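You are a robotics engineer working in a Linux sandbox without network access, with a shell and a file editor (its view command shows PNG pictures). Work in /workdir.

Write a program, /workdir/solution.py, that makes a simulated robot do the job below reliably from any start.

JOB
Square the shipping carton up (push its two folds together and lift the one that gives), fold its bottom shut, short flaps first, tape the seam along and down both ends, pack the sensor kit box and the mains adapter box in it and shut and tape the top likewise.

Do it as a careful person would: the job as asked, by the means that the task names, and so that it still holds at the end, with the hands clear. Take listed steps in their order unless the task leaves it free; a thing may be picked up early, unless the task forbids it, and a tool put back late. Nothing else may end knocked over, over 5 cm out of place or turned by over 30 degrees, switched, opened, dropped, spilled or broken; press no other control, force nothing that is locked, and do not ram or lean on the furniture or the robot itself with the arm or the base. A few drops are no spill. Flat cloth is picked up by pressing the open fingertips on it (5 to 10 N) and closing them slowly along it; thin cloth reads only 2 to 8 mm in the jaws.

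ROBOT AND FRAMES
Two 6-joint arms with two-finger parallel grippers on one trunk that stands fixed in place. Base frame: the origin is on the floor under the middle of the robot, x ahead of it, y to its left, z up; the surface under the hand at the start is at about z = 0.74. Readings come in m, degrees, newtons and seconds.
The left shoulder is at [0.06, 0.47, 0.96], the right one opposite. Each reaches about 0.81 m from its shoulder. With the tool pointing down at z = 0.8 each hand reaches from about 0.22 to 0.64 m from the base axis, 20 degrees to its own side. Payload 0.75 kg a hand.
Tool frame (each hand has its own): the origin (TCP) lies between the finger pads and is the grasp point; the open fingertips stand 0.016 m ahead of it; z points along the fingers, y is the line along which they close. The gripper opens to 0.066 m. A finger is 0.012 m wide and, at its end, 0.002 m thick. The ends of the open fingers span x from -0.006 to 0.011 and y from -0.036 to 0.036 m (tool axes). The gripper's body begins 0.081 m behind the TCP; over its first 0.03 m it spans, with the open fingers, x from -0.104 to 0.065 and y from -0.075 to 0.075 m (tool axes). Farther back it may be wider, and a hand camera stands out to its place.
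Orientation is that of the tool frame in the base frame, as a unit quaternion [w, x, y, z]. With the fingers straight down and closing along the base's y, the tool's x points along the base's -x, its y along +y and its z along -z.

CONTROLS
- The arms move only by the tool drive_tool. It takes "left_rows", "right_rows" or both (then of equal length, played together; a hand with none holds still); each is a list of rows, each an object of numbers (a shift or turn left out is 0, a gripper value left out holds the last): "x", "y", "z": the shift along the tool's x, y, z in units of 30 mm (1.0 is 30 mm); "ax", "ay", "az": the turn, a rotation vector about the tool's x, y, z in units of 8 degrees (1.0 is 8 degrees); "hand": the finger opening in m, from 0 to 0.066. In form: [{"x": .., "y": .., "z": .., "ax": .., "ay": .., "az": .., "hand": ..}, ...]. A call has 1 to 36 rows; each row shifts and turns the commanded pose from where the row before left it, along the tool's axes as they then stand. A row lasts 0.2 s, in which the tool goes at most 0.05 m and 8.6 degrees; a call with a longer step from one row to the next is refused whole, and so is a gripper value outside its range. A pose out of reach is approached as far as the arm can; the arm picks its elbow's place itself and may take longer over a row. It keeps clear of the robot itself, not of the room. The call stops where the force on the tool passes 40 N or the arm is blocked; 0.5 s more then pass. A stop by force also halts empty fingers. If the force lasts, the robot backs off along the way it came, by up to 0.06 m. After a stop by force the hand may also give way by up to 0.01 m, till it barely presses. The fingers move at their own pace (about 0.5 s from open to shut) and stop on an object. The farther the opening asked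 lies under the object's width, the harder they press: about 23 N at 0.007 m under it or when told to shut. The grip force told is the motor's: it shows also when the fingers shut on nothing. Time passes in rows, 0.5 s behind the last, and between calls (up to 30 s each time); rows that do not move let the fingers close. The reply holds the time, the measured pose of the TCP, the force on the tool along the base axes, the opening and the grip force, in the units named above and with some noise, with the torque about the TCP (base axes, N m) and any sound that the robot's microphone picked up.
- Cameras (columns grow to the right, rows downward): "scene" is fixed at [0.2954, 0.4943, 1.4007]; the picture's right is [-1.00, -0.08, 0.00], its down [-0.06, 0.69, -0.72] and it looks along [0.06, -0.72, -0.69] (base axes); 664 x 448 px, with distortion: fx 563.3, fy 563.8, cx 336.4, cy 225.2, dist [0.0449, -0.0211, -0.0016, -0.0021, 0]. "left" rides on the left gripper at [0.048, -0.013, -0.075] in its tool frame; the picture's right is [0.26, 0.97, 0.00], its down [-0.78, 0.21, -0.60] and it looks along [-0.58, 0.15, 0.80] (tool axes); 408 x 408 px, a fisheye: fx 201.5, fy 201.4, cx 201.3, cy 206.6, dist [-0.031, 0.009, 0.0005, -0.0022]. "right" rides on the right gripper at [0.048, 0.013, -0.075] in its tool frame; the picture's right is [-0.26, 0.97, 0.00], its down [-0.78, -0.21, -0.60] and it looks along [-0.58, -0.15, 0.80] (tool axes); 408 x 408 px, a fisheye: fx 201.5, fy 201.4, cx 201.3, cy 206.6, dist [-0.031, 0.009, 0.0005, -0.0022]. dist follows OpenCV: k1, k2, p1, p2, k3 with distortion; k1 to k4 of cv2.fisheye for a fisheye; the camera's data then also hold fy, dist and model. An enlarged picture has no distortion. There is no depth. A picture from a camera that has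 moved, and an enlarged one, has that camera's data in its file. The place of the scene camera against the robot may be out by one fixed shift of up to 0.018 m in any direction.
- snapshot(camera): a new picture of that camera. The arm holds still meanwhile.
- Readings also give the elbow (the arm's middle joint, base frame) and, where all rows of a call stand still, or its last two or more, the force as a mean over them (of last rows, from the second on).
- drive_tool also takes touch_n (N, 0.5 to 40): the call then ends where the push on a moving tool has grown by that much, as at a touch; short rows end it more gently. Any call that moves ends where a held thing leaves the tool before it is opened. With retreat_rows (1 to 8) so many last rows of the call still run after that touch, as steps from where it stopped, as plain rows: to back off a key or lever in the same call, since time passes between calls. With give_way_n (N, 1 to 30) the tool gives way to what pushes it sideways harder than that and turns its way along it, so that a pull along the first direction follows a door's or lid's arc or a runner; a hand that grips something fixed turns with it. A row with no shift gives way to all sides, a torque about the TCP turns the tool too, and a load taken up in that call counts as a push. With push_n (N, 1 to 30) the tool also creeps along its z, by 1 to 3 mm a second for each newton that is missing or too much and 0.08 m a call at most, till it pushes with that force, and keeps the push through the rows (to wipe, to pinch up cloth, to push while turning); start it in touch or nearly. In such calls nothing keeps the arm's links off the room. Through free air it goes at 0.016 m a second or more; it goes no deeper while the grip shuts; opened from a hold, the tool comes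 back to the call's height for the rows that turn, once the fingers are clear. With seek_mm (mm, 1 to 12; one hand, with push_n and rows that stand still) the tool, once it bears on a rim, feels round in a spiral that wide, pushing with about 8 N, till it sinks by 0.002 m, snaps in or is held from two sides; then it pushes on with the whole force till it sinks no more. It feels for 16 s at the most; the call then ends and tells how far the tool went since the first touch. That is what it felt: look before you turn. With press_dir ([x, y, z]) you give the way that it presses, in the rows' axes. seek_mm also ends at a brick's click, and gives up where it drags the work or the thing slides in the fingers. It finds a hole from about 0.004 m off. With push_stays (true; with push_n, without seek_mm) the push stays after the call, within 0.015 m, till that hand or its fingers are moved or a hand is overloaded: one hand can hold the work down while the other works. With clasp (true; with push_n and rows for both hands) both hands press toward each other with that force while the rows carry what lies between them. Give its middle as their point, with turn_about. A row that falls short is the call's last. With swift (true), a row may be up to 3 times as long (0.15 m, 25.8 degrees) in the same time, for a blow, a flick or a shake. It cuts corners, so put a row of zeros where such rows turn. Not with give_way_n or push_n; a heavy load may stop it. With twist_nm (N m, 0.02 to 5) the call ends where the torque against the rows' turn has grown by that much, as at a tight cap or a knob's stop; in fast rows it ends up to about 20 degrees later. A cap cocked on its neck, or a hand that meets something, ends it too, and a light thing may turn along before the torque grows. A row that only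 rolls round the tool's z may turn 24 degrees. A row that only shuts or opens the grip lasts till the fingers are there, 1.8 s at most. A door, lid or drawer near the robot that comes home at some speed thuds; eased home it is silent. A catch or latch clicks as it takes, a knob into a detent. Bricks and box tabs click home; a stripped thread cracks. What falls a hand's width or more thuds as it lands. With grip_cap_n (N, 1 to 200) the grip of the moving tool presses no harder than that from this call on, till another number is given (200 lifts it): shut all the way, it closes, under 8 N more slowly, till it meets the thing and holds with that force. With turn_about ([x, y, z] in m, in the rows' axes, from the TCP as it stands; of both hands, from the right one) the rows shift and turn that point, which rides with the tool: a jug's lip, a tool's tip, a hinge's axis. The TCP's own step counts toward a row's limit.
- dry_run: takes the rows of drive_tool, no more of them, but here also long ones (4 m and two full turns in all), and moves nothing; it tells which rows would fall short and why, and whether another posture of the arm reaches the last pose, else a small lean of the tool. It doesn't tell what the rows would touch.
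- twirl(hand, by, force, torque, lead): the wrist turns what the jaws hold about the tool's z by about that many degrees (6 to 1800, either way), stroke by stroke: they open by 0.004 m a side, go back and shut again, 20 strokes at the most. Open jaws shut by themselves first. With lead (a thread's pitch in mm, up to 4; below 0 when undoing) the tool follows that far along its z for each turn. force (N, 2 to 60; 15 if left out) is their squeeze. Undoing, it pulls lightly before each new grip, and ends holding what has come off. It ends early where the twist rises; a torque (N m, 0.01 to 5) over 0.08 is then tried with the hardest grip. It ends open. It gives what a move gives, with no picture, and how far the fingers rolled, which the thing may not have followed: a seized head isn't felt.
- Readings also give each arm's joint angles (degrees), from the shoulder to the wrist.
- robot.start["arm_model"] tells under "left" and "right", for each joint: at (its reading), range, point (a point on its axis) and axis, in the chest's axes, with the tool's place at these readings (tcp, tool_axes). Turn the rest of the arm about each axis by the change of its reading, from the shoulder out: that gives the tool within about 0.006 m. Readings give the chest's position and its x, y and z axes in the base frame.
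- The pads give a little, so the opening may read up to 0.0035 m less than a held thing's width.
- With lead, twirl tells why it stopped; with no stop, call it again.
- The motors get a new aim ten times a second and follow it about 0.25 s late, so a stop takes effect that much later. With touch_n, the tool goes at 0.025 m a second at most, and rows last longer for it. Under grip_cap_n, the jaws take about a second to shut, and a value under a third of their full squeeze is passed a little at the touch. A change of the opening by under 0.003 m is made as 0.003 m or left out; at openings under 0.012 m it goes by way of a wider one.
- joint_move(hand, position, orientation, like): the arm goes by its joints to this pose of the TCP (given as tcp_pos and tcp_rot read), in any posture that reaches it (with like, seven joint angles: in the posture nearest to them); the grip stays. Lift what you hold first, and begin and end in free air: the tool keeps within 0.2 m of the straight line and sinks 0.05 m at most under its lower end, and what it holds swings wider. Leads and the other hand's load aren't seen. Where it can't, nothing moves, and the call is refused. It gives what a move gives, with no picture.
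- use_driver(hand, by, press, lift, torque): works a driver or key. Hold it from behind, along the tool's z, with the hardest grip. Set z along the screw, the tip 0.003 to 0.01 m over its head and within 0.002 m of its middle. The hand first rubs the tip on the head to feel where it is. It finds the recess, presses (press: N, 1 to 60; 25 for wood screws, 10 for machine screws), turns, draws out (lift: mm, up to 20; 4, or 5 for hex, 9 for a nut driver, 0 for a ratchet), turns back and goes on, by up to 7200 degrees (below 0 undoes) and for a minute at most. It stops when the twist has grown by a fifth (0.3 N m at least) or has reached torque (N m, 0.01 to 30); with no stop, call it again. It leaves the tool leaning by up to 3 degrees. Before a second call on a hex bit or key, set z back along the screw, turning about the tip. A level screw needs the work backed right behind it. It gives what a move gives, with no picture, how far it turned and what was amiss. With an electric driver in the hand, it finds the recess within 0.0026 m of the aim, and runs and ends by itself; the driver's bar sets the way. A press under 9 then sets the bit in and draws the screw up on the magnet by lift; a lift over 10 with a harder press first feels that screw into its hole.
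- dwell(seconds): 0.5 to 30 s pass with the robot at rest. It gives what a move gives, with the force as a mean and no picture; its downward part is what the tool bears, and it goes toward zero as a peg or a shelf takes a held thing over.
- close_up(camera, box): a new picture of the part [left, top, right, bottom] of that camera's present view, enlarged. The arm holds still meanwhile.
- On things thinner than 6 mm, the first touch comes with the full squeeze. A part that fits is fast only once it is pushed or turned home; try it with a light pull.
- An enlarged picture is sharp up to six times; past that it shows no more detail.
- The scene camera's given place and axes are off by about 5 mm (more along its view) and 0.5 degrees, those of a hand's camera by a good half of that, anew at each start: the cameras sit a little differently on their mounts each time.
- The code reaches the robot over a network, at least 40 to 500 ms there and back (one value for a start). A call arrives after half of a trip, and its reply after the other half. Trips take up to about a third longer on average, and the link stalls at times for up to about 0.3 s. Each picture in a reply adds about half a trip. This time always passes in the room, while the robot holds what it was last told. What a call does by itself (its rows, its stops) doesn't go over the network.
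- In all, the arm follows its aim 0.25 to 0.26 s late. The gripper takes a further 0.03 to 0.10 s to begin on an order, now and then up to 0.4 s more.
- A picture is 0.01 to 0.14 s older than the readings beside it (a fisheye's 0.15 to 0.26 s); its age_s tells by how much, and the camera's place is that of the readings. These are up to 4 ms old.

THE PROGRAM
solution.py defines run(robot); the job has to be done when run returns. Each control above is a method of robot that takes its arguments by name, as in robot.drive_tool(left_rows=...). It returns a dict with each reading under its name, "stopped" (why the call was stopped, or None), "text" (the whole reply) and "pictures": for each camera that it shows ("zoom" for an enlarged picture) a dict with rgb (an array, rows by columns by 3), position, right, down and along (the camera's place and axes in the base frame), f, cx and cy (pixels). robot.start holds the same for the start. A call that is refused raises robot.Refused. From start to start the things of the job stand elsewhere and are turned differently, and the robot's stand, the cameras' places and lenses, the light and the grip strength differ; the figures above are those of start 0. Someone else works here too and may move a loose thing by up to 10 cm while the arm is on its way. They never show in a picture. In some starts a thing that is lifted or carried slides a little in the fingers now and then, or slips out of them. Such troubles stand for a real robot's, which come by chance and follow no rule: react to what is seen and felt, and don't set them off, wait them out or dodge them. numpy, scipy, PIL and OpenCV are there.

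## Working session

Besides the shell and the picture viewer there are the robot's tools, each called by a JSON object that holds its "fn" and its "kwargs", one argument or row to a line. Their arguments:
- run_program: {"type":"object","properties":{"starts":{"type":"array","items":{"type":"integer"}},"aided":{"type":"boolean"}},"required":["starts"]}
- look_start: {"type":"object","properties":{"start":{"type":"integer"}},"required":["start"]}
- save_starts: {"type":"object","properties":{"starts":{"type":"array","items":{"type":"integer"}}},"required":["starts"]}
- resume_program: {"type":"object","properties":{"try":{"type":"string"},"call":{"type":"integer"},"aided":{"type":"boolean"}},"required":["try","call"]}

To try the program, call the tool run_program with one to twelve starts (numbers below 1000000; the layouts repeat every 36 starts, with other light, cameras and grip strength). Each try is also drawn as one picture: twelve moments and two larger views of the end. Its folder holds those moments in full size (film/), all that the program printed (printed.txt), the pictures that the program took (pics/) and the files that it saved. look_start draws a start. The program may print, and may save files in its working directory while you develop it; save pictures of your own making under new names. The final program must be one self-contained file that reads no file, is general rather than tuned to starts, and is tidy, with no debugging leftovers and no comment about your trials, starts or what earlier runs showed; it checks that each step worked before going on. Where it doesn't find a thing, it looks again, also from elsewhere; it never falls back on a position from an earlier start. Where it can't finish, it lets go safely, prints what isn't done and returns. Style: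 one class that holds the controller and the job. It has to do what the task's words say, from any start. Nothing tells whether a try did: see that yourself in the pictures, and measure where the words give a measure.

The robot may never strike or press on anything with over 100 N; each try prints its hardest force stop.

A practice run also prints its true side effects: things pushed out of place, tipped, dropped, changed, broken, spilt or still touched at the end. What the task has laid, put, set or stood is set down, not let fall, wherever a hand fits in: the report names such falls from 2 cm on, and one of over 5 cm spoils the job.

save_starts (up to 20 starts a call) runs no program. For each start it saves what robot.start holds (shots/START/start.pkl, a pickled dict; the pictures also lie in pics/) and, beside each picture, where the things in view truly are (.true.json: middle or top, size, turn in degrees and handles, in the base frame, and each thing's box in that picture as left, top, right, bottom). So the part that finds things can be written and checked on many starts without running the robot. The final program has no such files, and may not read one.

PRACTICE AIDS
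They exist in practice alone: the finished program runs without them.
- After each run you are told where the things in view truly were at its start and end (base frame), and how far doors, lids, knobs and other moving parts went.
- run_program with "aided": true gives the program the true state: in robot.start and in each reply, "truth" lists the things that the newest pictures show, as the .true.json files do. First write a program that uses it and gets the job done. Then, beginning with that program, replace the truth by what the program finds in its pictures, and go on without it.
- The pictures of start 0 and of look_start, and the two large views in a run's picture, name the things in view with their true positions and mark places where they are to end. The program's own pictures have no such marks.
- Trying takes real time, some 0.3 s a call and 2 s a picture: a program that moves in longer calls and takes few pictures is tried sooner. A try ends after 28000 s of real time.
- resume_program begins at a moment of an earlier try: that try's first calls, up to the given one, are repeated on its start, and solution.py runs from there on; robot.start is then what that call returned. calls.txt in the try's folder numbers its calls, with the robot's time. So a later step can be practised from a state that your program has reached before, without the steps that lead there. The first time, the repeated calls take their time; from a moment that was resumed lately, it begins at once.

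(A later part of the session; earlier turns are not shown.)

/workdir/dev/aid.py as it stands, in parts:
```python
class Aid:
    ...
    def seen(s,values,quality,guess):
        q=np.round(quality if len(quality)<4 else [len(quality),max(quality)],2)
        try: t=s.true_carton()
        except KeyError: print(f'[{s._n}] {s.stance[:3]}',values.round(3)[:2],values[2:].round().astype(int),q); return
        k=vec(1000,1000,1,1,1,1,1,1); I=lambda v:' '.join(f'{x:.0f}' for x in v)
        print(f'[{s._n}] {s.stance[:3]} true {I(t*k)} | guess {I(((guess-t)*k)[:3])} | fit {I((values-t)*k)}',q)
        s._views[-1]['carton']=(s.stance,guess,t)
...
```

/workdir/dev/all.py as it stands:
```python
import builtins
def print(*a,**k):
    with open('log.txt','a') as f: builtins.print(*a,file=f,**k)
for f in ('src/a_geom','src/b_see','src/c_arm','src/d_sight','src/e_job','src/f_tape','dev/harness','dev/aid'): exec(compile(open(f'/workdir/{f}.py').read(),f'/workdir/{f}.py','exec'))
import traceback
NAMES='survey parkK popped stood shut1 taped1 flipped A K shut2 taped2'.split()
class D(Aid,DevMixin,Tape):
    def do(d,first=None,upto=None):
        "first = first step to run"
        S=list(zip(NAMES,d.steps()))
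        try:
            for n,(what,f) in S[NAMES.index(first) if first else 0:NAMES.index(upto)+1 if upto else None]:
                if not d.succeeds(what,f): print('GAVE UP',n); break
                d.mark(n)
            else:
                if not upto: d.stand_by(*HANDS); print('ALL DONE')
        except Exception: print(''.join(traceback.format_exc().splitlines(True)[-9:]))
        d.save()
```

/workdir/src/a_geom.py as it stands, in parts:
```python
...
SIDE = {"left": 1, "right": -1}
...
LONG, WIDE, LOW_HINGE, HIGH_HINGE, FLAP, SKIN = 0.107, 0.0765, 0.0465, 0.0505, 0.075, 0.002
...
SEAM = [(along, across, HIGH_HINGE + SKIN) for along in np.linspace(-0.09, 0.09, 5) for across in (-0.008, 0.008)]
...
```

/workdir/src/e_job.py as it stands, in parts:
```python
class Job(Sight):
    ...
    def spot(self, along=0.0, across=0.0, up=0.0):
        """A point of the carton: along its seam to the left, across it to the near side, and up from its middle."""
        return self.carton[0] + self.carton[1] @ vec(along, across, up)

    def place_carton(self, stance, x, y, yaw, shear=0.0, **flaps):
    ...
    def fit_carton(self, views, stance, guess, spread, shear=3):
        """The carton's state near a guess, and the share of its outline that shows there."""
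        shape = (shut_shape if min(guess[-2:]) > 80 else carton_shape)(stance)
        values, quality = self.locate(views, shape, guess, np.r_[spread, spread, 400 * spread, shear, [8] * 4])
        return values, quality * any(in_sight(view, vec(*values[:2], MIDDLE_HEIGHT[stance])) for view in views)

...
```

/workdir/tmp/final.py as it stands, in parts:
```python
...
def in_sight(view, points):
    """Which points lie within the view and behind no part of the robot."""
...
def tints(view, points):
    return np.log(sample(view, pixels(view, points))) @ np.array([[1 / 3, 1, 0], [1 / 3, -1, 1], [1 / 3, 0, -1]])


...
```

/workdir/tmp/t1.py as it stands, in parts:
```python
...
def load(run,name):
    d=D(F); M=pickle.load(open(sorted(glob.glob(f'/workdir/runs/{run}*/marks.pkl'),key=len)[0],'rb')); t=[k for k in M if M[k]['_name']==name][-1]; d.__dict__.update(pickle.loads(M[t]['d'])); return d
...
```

View /workdir/runs/122_start120/film.png

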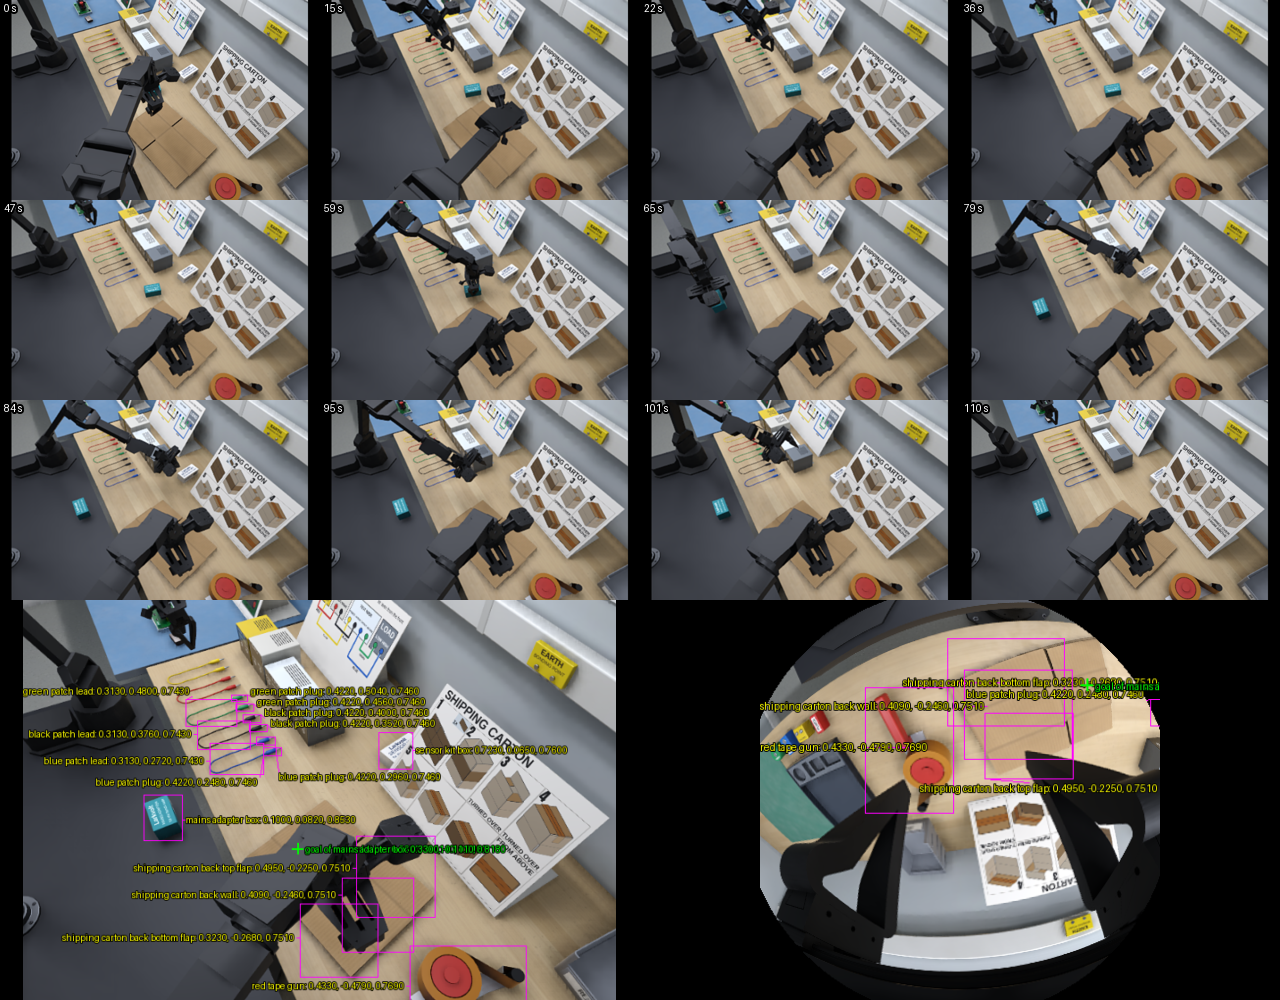

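```bash
cd /workdir; tail -28 runs/122_start120/calls.txt | tr '\n' ';'; ls runs/122_start120 runs/122_start120/pics | tr '\n' ' '
```

```text
35 64.6 s drive_tool;36 65.5 s drive_tool;37 67.7 s drive_tool;38 68.7 s drive_tool;39 70.3 s drive_tool;40 73.5 s drive_tool;41 74.9 s drive_tool;42 78.7 s drive_tool;43 79.6 s drive_tool;44 80.6 s drive_tool;45 81.6 s drive_tool;46 82.6 s drive_tool;47 82.7 s snapshot;48 83.9 s drive_tool;49 85.5 s drive_tool;50 86.9 s drive_tool;51 89.4 s drive_tool;52 90.8 s drive_tool;53 92.0 s drive_tool;54 92.0 s snapshot;55 94.6 s drive_tool;56 95.8 s drive_tool;57 96.9 s drive_tool;58 99.6 s drive_tool;59 100.7 s drive_tool;60 101.9 s drive_tool;61 109.0 s drive_tool;62 109.8 s drive_tool;runs/122_start120: calls.txt film film.png pics printed.txt solution.py  runs/122_start120/pics: 000_left.json 000_left.png 000_right.json 000_right.png 000_scene.json 000_scene.png 003_right.json 003_right.png 005_right.json 005_right.png 009_left.json 009_left.png 011_left.json 011_left.png 014_right.json 014_right.png 016_right.json 016_right.png 020_left.json 020_left.png 022_left.json 022_left.png 025_left.json 025_left.png 036_left.json 036_left.png 058_left.json 058_left.png 067_left.json 067_left.png 
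```

```bash
cd /workdir && python -c "
import cv2,numpy as np
P='runs/122_start120/'
a=[cv2.resize(cv2.imread(P+'pics/'+n),(560,560)) for n in ('058_left.png','067_left.png')]
import glob
f=sorted(glob.glob(P+'film/*')); print(f)
b=[cv2.resize(cv2.imread(x)[60:260,300:500],(373,373)) for x in f[7:10]]
cv2.imwrite('tmp/m.png',np.vstack([np.hstack(a)[:,:1119],np.hstack(b)]))"
```

```text
['runs/122_start120/film/00_0s.png', 'runs/122_start120/film/01_15s.png', 'runs/122_start120/film/02_22s.png', 'runs/122_start120/film/03_36s.png', 'runs/122_start120/film/04_47s.png', 'runs/122_start120/film/05_59s.png', 'runs/122_start120/film/06_65s.png', 'runs/122_start120/film/07_79s.png', 'runs/122_start120/film/08_84s.png', 'runs/122_start120/film/09_95s.png', 'runs/122_start120/film/10_101s.png', 'runs/122_start120/film/11_110s.png']
```

View /workdir/tmp/m.png

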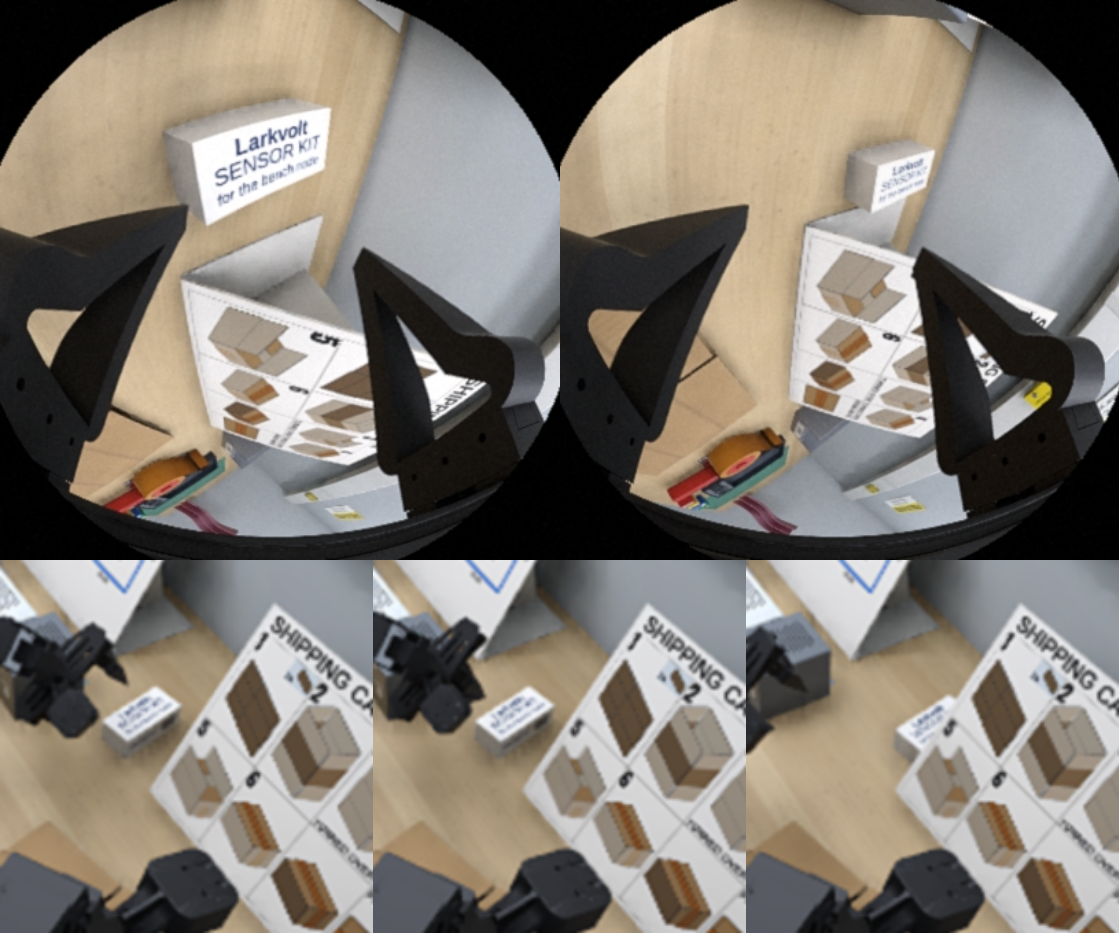

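```bash
cd /workdir && cat > tmp/mont.py <<'F'
import cv2,numpy as np,glob,sys,re
run,first,last,cam=sys.argv[1],int(sys.argv[2]),int(sys.argv[3]),sys.argv[4]
size=int(sys.argv[5]) if len(sys.argv)>5 else 230; step=int(sys.argv[6]) if len(sys.argv)>6 else 1
P=glob.glob(f'/workdir/runs/{run}*')[0]
snaps=[l.split() for l in open(P+'/calls.txt') if 'snapshot' in l]
pics=sorted((f for f in glob.glob(P+'/pics/*.png') if not f.split('/')[-1].startswith('000_')),key=lambda f:int(f.split('/')[-1].split('_')[0]))
assert len(snaps)==len(pics),(len(snaps),len(pics))
ims=[]
for s,f in zip(snaps,pics):
    if first<=int(s[0])<=last and (cam=='both' or cam in f.split('/')[-1]):
        im=cv2.resize(cv2.imread(f)[20:388,20:388],(size,size),interpolation=cv2.INTER_AREA); cv2.putText(im,f"{s[0]}{f.split('_')[-1][0]} {float(s[1]):.0f}s",(2,14),0,0.5,(0,255,255),1,cv2.LINE_AA); ims.append(im)
ims=ims[::step]; n=1400//size
while len(ims)%n: ims.append(ims[0]*0)
cv2.imwrite('/workdir/tmp/m.png',np.vstack([np.hstack(ims[i:i+n]) for i in range(0,len(ims),n)])); print(len(ims))
F
grep -c . runs/122_start142/calls.txt; grep snapshot runs/122_start142/calls.txt | awk '{printf "%s:%d ",$1,$2}'; python tmp/mont.py 122_start142 185 300 both 200
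```

```text
519
3:2 5:4 8:6 10:8 12:14 14:18 17:23 20:27 23:32 30:59 48:89 63:116 76:147 107:208 109:211 121:249 123:255 141:285 143:287 159:320 161:323 178:354 180:357 192:381 194:384 198:397 199:398 209:418 211:422 225:439 227:441 229:443 231:445 233:447 235:449 237:452 239:454 241:458 243:462 248:471 250:474 252:477 254:480 256:483 258:485 260:488 262:489 279:535 283:542 286:551 288:553 290:554 295:573 296:574 302:588 304:591 317:607 319:609 321:611 323:613 325:615 327:618 329:620 331:622 333:626 335:630 340:640 342:642 344:645 346:648 348:651 350:654 352:656 354:658 371:703 373:707 376:717 378:718 380:719 384:733 385:733 393:751 395:755 407:769 409:771 411:773 413:775 415:777 417:780 419:782 421:784 423:788 425:792 430:801 432:804 434:806 436:810 438:812 440:815 442:816 444:818 446:820 448:821 463:867 465:869 468:877 470:879 472:881 474:882 476:889 478:891 480:893 482:894 492:917 494:919 497:925 499:926 501:928 503:930 505:936 507:938 509:939 511:941 35
```

View /workdir/tmp/m.png

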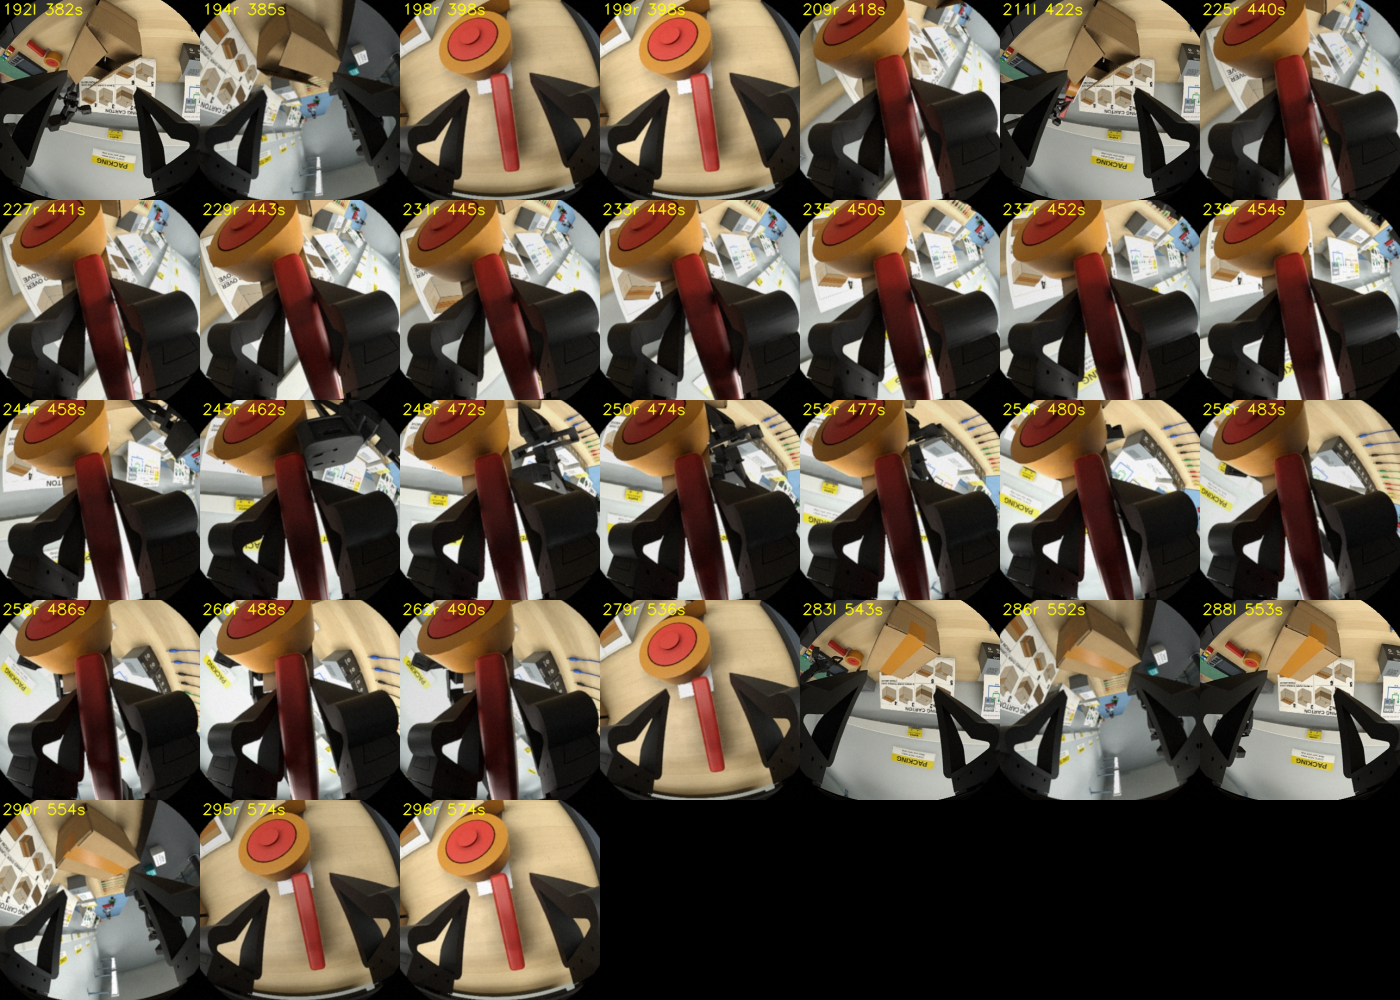

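```bash
cd /workdir && cat > tmp/crop.py <<'F'
import cv2,numpy as np,glob,sys
run=sys.argv[1]; calls=sys.argv[2:]
P=glob.glob(f'/workdir/runs/{run}*')[0]
snaps=[l.split() for l in open(P+'/calls.txt') if 'snapshot' in l]
pics=sorted((f for f in glob.glob(P+'/pics/*.png') if not f.split('/')[-1].startswith('000_')),key=lambda f:int(f.split('/')[-1].split('_')[0]))
ims=[]
for s,f in zip(snaps,pics):
    if s[0] in calls:
        im=cv2.resize(cv2.imread(f)[0:220,90:310],(350,350),interpolation=cv2.INTER_CUBIC); cv2.putText(im,f"{s[0]}{f.split('_')[-1][0]}",(2,14),0,0.5,(0,255,255),1,cv2.LINE_AA); ims.append(im)
while len(ims)%4: ims.append(ims[0]*0)
cv2.imwrite('/workdir/tmp/m.png',np.vstack([np.hstack(ims[i:i+4]) for i in range(0,len(ims),4)]))
F
python tmp/crop.py 122_start142 283 286 288 290 373 376 378 380 393 395 465 468
```

```text
(no output)
```

View /workdir/tmp/m.png

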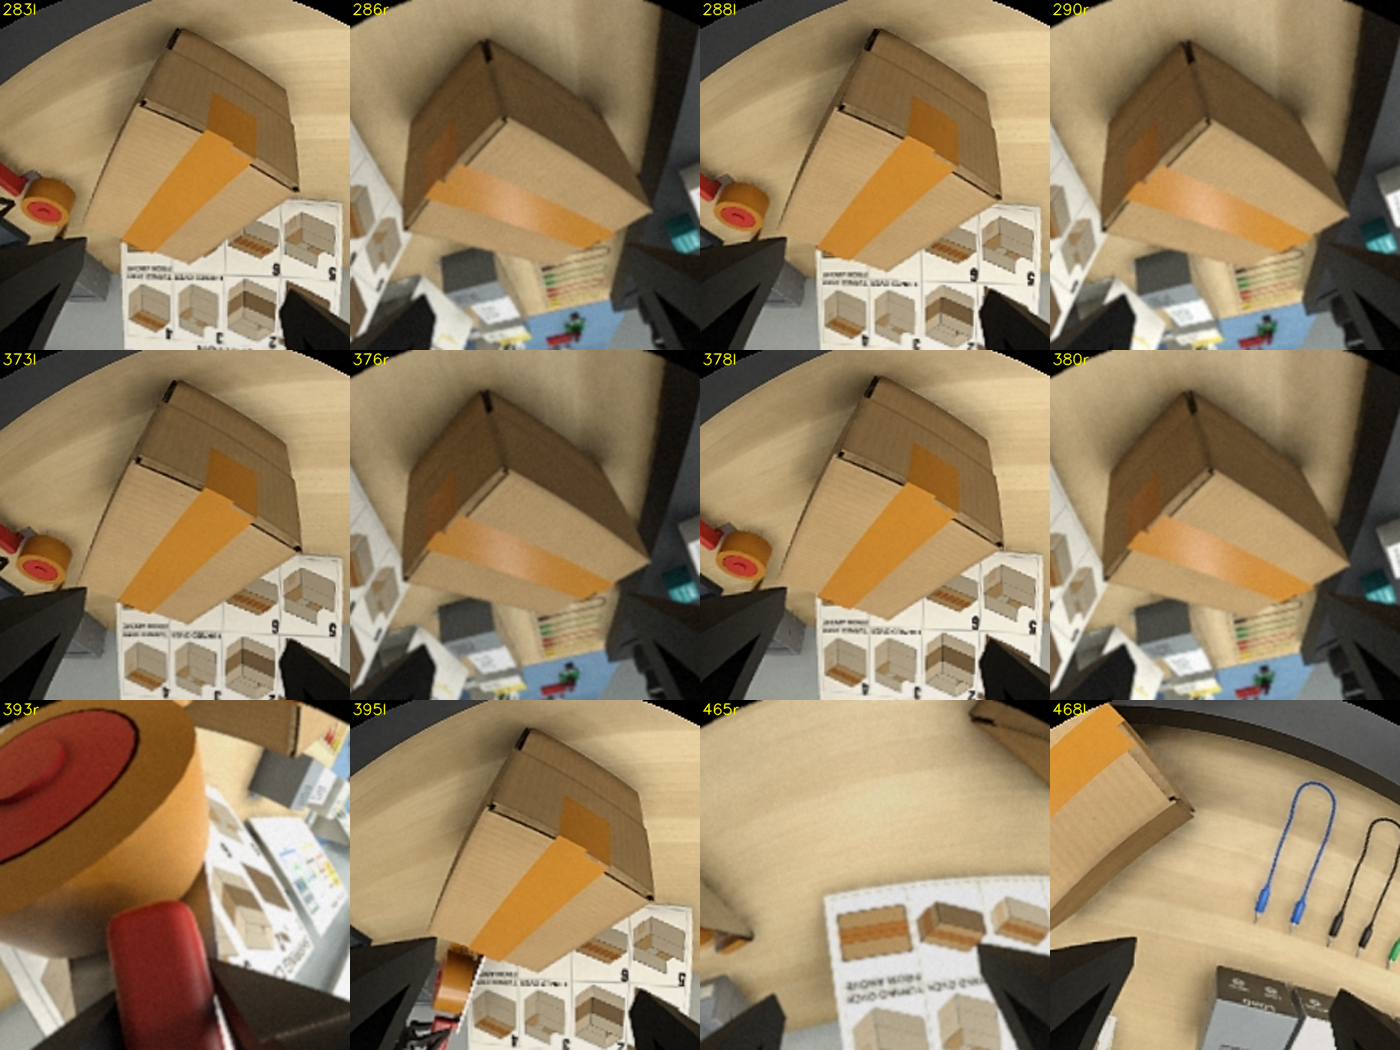

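```bash
cd /workdir && cat runs/122_start142/pics/$(ls runs/122_start142/pics | grep right.json | sed -n 40p); echo; cat > tmp/t28.py <<'F'
import cv2,numpy as np,glob
P='/workdir/runs/122_start142'
snaps=[l.split() for l in open(P+'/calls.txt') if 'snapshot' in l]
pics=sorted((f for f in glob.glob(P+'/pics/*.png') if not f.split('/')[-1].startswith('000_')),key=lambda f:int(f.split('/')[-1].split('_')[0]))
D={s[0]:f for s,f in zip(snaps,pics)}
def at(im,x,y): 
    c=im[round(y*220/350),round(90+x*220/350)]; return c.round(),np.log([c[0]/c[1],c[1]/c[2]]).round(2)
im=cv2.GaussianBlur(cv2.imread(D['286'])[:,:,::-1].astype('f4'),(0,0),0.7)+12
for n,p in dict(tape1=(92,150),tape2=(92,162),card1=(68,185),card2=(125,115),card3=(120,130),top=(130,190),topc=(160,160)).items(): print(n,*at(im,*p))
F
python tmp/t28.py; grep -h "   tape \[" runs/12*/log.txt runs/118*/log.txt | sort | uniq -c
```

```text
{"position": [0.4985, -0.444, 1.0087], "right": [-0.2407, 0.5699, 0.7856], "down": [0.4844, -0.6308, 0.606], "along": [0.841, 0.5265, -0.1242], "f": 201.5, "cx": 201.3, "cy": 206.6, "fy": 201.4, "dist": [-0.031, 0.009, 0.0005, -0.0022], "model": "fisheye", "age_s": 0.234}
tape1 [125.  86.  46.] [0.38 0.61]
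tape2 [122.  80.  43.] [0.42 0.62]
card1 [115.  88.  55.] [0.27 0.47]
card2 [104.  79.  50.] [0.28 0.47]
card3 [106.  81.  50.] [0.28 0.48]
top [206. 153.  92.] [0.3  0.51]
topc [196. 165. 120.] [0.17 0.32]
      1    tape [1 1 1 1 1 1 0 0 0 0] [0 0 1 1]
      1    tape [1 1 1 1 1 1 1 1 1 1] [0 1 1 1]
      1    tape [1 1 1 1 1 1 1 1 1 1] [1 1 0 0]
      1    tape [1 1 1 1 1 1 1 1 1 1] [1 1 1 0]
     40    tape [1 1 1 1 1 1 1 1 1 1] [1 1 1 1]
```

```bash
cd /workdir && cat > tmp/t29.py <<'F'
exec(open('/workdir/tmp/t1.py').read())
import warnings; warnings.simplefilter('ignore')
rows=[];neg=[]
for run in sorted(glob.glob('/workdir/runs/121_start*')+glob.glob('/workdir/runs/118_start*')):
    V=pickle.load(open(run+'/views.pkl','rb')); d=D(F); seen=set()
    for i,v in enumerate(V):
        if 'carton' not in v or v['carton'][0]=='lying': continue
        st,g,t=v['carton']
        if V[i-1]['hand']!='left' or v['n']-V[i-1]['n']>4: continue
        views=[dict(w,colour=w['colour'].astype('f4')+12) for w in V[i-1:i+1]]
        if np.isnan(t).any(): continue
        taped=min(t[6:])>85
        if taped:
            vals,q=d.fit_carton(views,st,t,0.008)
        else: vals=t
        d.place_carton(st,*vals[:3])
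        def stat(view,spots):
            P=np.array([[d.spot(a,c,u) for c in (on,-0.05,0.05)] for a,on,u in spots]); T=np.einsum('ijk,j->ik',tints(view,P),(1,-.5,-.5))*in_sight(view,P[:,0])[:,None]
            return T[:,2],T[:,1]+T[:,2]
        E=np.array([stat(w,[(SIDE[w['hand']]*(LONG+SKIN),0,u) for u in (0.038,0.026)]) for w in views])
        if taped:
            S=np.max([stat(w,SEAM) for w in views],0)
            if (st,round(t[0],3),round(t[2])) not in seen and t[2]>110: rows.append(f"{run[-2:]} {st[:3]} n{v['n']} GB {E[:,0].ravel().round(2)} RB {E[:,1].ravel().round(2)} seam {S.min(1).round(2)}")
            seen.add((st,round(t[0],3),round(t[2])))
        elif st=='inverted' or True:
            if t[2]>110: neg.append(np.r_[E[:,0].ravel(),E[:,1].ravel()])
print('\n'.join(rows)); neg=np.array(neg); print(len(neg),'untaped max',neg.max(0).round(2),'sd',neg.std(0).round(3))
F
python tmp/t29.py
```

```text
17 inv n306 GB [0.51 0.47 0.28 0.27] RB [0.7  0.66 0.44 0.42] seam [0.55 0.74]
17 upr n571 GB [0.46 0.42 0.28 0.29] RB [0.63 0.59 0.41 0.42] seam [0.56 0.76]
18 inv n319 GB [0.52 0.5  0.27 0.27] RB [0.71 0.69 0.42 0.41] seam [0.52 0.71]
22 inv n321 GB [0.5  0.5  0.32 0.31] RB [0.67 0.68 0.48 0.46] seam [0.5  0.68]
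22 upr n586 GB [0.44 0.43 0.29 0.26] RB [0.62 0.59 0.42 0.38] seam [0.5  0.68]
23 inv n347 GB [0.57 0.5  0.26 0.26] RB [0.78 0.69 0.38 0.39] seam [0.57 0.77]
23 upr n637 GB [0.51 0.46 0.27 0.3 ] RB [0.69 0.64 0.41 0.45] seam [0.57 0.76]
24 inv n337 GB [0.59 0.51 0.21 0.23] RB [0.79 0.71 0.32 0.34] seam [0.47 0.66]
25 inv n339 GB [0.46 0.5  0.28 0.29] RB [0.66 0.69 0.42 0.43] seam [0.54 0.73]
25 upr n603 GB [0.49 0.49 0.3  0.25] RB [0.69 0.66 0.44 0.35] seam [0.44 0.62]
26 inv n343 GB [0.46 0.45 0.29 0.25] RB [0.63 0.62 0.43 0.38] seam [0.5  0.68]
26 upr n634 GB [0.42 0.31 0.29 0.28] RB [0.58 0.44 0.42 0.43] seam [0.55 0.75]
27 inv n293 GB [0.56 0.55 0.3  0.27] RB [0.75 0.74 0.43 0.4 ] seam [0.47 0.66]
27 upr n560 GB [0.55 0.54 0.15 0.32] RB [0.73 0.72 0.23 0.46] seam [0.51 0.7 ]
28 inv n290 GB [0.6  0.59 0.24 0.28] RB [0.8  0.79 0.39 0.43] seam [0.5  0.68]
28 upr n622 GB [0.59 0.55 0.37 0.37] RB [0.8  0.74 0.57 0.57] seam [0.54 0.74]
29 inv n297 GB [0.68 0.56 0.26 0.26] RB [0.89 0.75 0.39 0.38] seam [0.53 0.73]
29 upr n651 GB [0.52 0.48 0.21 0.24] RB [0.71 0.67 0.32 0.35] seam [0.56 0.75]
30 inv n334 GB [0.49 0.5  0.24 0.22] RB [0.69 0.69 0.37 0.36] seam [0.51 0.7 ]
31 inv n289 GB [0.49 0.45 0.24 0.26] RB [0.67 0.64 0.37 0.4 ] seam [0.51 0.69]
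37 inv n287 GB [0.56 0.51 0.3  0.29] RB [0.76 0.71 0.43 0.42] seam [0.49 0.68]
37 upr n578 GB [0.48 0.44 0.25 0.31] RB [0.65 0.61 0.36 0.46] seam [0.54 0.74]
38 inv n290 GB [0.48 0.48 0.22 0.21] RB [0.67 0.64 0.35 0.34] seam [0.48 0.67]
39 inv n290 GB [0.55 0.5  0.21 0.23] RB [0.75 0.69 0.34 0.36] seam [0.52 0.71]
39 upr n604 GB [0.44 0.45 0.26 0.22] RB [0.62 0.61 0.38 0.33] seam [0.55 0.74]
40 inv n287 GB [0.59 0.58 0.26 0.27] RB [0.79 0.77 0.39 0.4 ] seam [0.51 0.69]
40 upr n589 GB [0.55 0.55 0.28 0.22] RB [0.75 0.73 0.4  0.32] seam [0.5  0.69]
41 inv n347 GB [-0.   -0.    0.45  0.44] RB [-0.   -0.    0.67  0.64] seam [-0. -0.]
41 inv n364 GB [-0.02 -0.01  0.37  0.32] RB [-0.03 -0.01  0.51  0.47] seam [-0.   -0.01]
41 inv n459 GB [0.58 0.54 0.31 0.24] RB [0.79 0.73 0.44 0.38] seam [0.45 0.62]
41 upr n799 GB [0.01 0.14 0.14 0.3 ] RB [-0.01  0.21  0.22  0.44] seam [0.47 0.64]
41 upr n895 GB [0.49 0.49 0.3  0.26] RB [0.67 0.67 0.45 0.38] seam [0.5  0.67]
42 inv n311 GB [0.56 0.55 0.35 0.33] RB [0.75 0.74 0.51 0.49] seam [0.43 0.61]
42 upr n613 GB [0.53 0.53 0.27 0.27] RB [0.71 0.71 0.42 0.41] seam [0.48 0.66]
43 inv n332 GB [0.49 0.49 0.28 0.3 ] RB [0.68 0.68 0.44 0.44] seam [0.56 0.75]
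43 upr n634 GB [0.59 0.48 0.31 0.21] RB [0.79 0.66 0.46 0.32] seam [0.45 0.63]
44 inv n324 GB [0.5  0.5  0.32 0.31] RB [0.69 0.68 0.48 0.47] seam [0.18 0.26]
45 inv n339 GB [0.6  0.52 0.28 0.27] RB [0.82 0.71 0.42 0.4 ] seam [0.48 0.63]
45 upr n636 GB [0.55 0.49 0.28 0.22] RB [0.75 0.67 0.42 0.35] seam [0.5  0.69]
46 inv n297 GB [0.56 0.54 0.29 0.27] RB [0.76 0.74 0.43 0.4 ] seam [0.48 0.66]
46 upr n588 GB [0.38 0.54 0.13 0.14] RB [0.54 0.73 0.22 0.25] seam [0.5  0.66]
46 upr n697 GB [0.57 0.53 0.14 0.3 ] RB [0.77 0.71 0.22 0.44] seam [0.5  0.69]
46 upr n791 GB [0.35 0.56 0.11 0.29] RB [0.48 0.76 0.2  0.45] seam [0.33 0.42]
46 upr n888 GB [0.52 0.55 0.11 0.09] RB [0.73 0.74 0.2  0.18] seam [0.54 0.74]
47 inv n287 GB [0.55 0.52 0.26 0.26] RB [0.76 0.71 0.39 0.39] seam [0.49 0.69]
47 upr n569 GB [0.52 0.5  0.21 0.34] RB [0.7  0.68 0.31 0.51] seam [0.44 0.63]
61 untaped max [0.02 0.02 0.05 0.18 0.02 0.03 0.06 0.27] sd [0.016 0.012 0.023 0.036 0.023 0.017 0.034 0.054]
```

View /workdir/runs/122_start142/film.png

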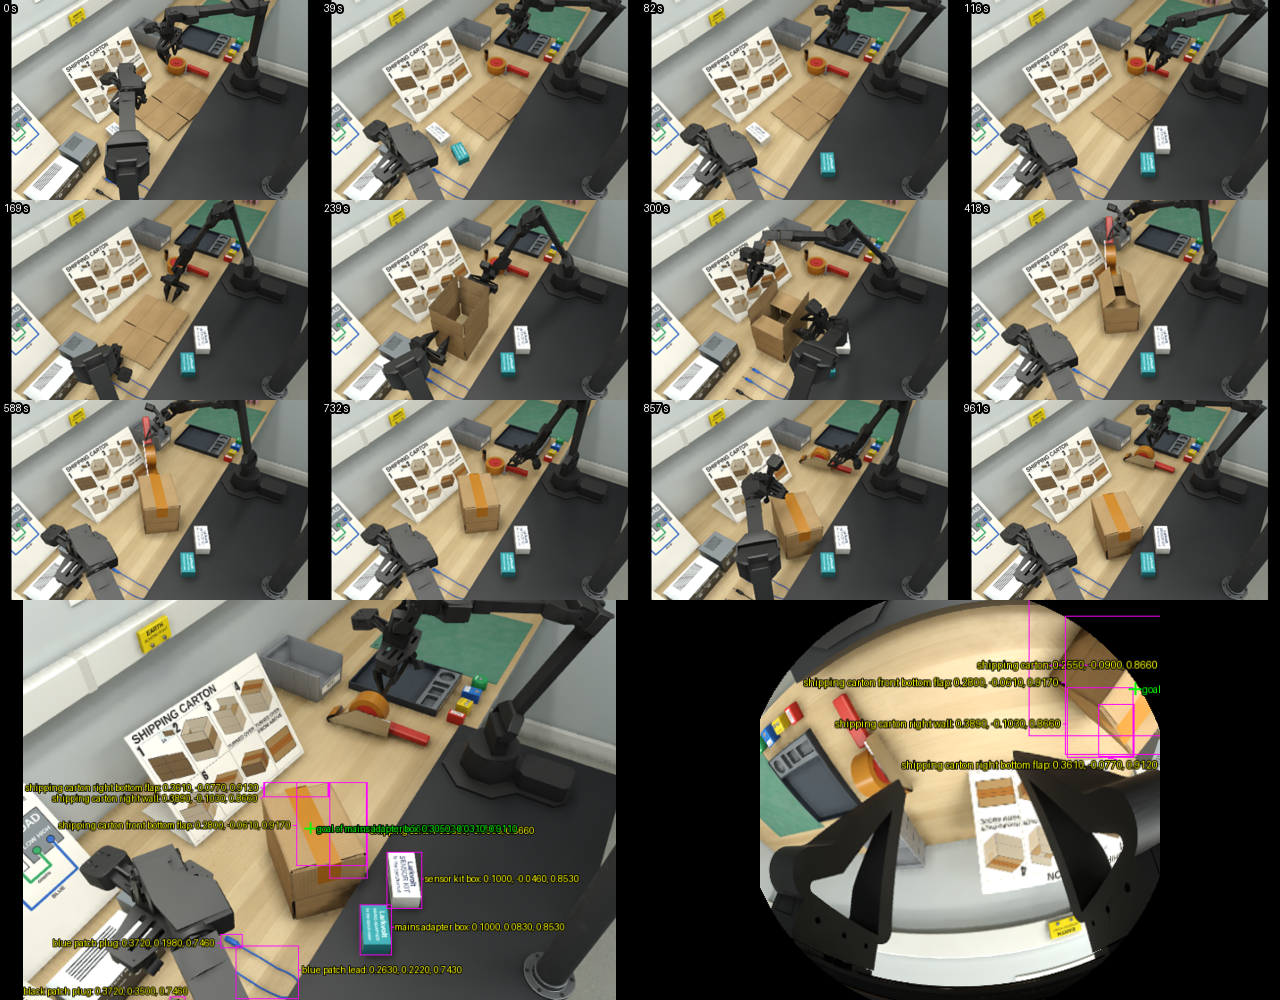

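```bash
cd /workdir && python tmp/mont.py 122_start142 405 520 both 175; sed -n '448,519p' runs/122_start142/calls.txt | awk '{printf "%s:%s%s ",$1,$2,substr($4,1,1)}'
```

```text
40
448:821.9s 449:828.6d 450:836.6d 451:838.1d 452:839.4d 453:840.7d 454:842.0d 455:850.9d 456:855.2d 457:856.5d 458:858.0d 459:859.4d 460:860.7d 461:866.8d 462:867.7j 463:867.9s 464:869.5d 465:869.6s 466:876.3d 467:877.2j 468:877.4s 469:879.0d 470:879.2s 471:880.8d 472:881.0s 473:882.6d 474:882.8s 475:889.5d 476:889.7s 477:891.4d 478:891.6s 479:892.8d 480:893.0s 481:894.5d 482:894.7s 483:904.3d 484:907.6d 485:908.5j 486:909.8d 487:911.1d 488:912.4d 489:913.7d 490:916.2d 491:917.1j 492:917.3s 493:918.9d 494:919.1s 495:923.8d 496:924.8j 497:925.0s 498:926.6d 499:926.8s 500:928.4d 501:928.6s 502:930.2d 503:930.4s 504:936.4d 505:936.5s 506:938.2d 507:938.3s 508:939.6d 509:939.8s 510:941.5d 511:941.6s 512:949.9d 513:953.5d 514:954.3j 515:955.9d 516:956.8d 517:957.7j 518:960.2d 519:961.1j 
```

View /workdir/tmp/m.png

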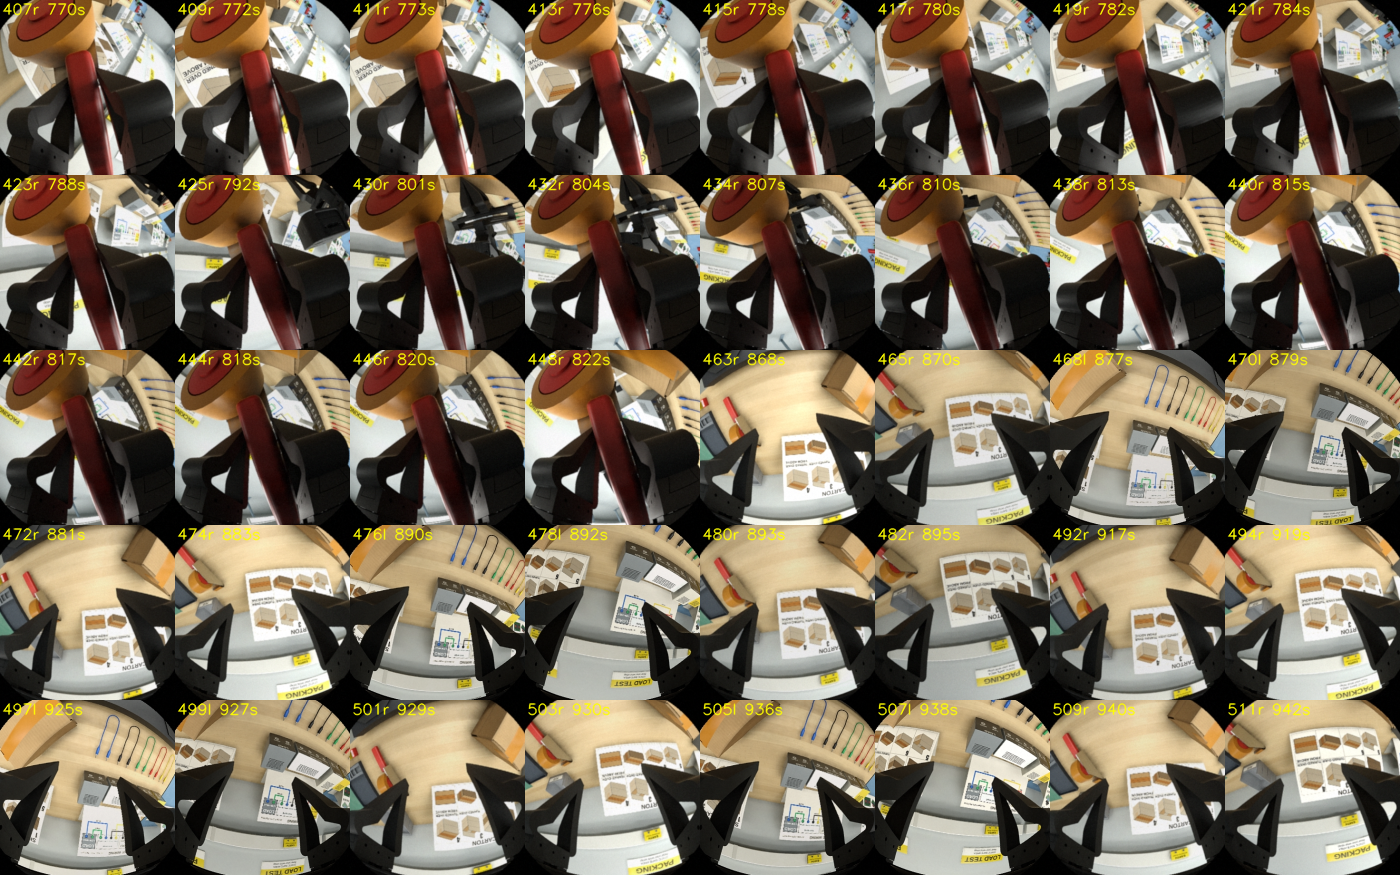

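```bash
cd /workdir && cat > tmp/last.py <<'F'
# views after each taping (the pairs following a gun recheck) of tidy runs
import cv2,numpy as np,glob,sys
ims=[]
for P in sorted(glob.glob(f'/workdir/runs/{sys.argv[1]}*')):
    snaps=[l.split() for l in open(P+'/calls.txt') if 'snapshot' in l]
    pics=sorted((f for f in glob.glob(P+'/pics/*.png') if not f.split('/')[-1].startswith('000_')),key=lambda f:int(f.split('/')[-1].split('_')[0]))
    seq=''.join(f.split('_')[-1][0] for f in pics)
    import re
    for m in re.finditer(r'r{14,}lr',seq):
        row=[cv2.resize(cv2.imread(pics[i])[0:200,100:300],(175,175),interpolation=cv2.INTER_AREA) for i in (m.end()-2,m.end()-1)]
        im=np.hstack(row); cv2.putText(im,f"{P.split('start')[-1]} c{snaps[m.end()-1][0]}",(2,14),0,0.5,(0,255,255),1,cv2.LINE_AA); ims.append(im)
while len(ims)%4: ims.append(ims[0]*0)
cv2.imwrite('/workdir/tmp/m.png',np.vstack([np.hstack(ims[i:i+4]) for i in range(0,len(ims),4)])); print(len(ims))
F
python tmp/last.py 122_; ls -d runs/*_start1[235] | tr '\n' ' '; for f in runs/12[1]*/log.txt runs/118*/log.txt; do awk '/steer 0 0/{n=0} /steer -1/{n++; if(n==3||n==4) printf "%s ",$2; if(n==4) printf "| "}' $f; done
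```

```text
24
runs/005_start13 runs/094_start12 runs/095_start12 runs/103_start12 runs/106_start13 runs/106_start15 runs/107_start15 runs/108_start15 runs/111_start15 runs/113_start12 runs/113_start13 -119 -119 | -125 -125 | -116 -116 | -119 -119 | -125 -123 | -126 -126 | -107 -107 | -122 -122 | -107 -106 | -118 -117 | -125 -125 | -121 -120 | -117 -117 | -120 -120 | -121 -121 | -121 -121 | -108 -108 | -124 -125 | -119 -119 | -124 -123 | -111 -111 | -123 -123 | -129 -128 | -126 -126 | -124 -124 | -108 -109 | -122 -122 | -118 -118 | -121 -121 | -119 -119 | -114 -115 | -126 -124 | -123 -122 | -123 -122 | -122 -122 | -122 -121 | -125 -125 | -123 -123 | -124 -124 | -118 -118 | -123 -123 | -121 -121 | -122 -123 | -116 -116 | -123 -123 | -111 -111 | -122 -122 | 
```

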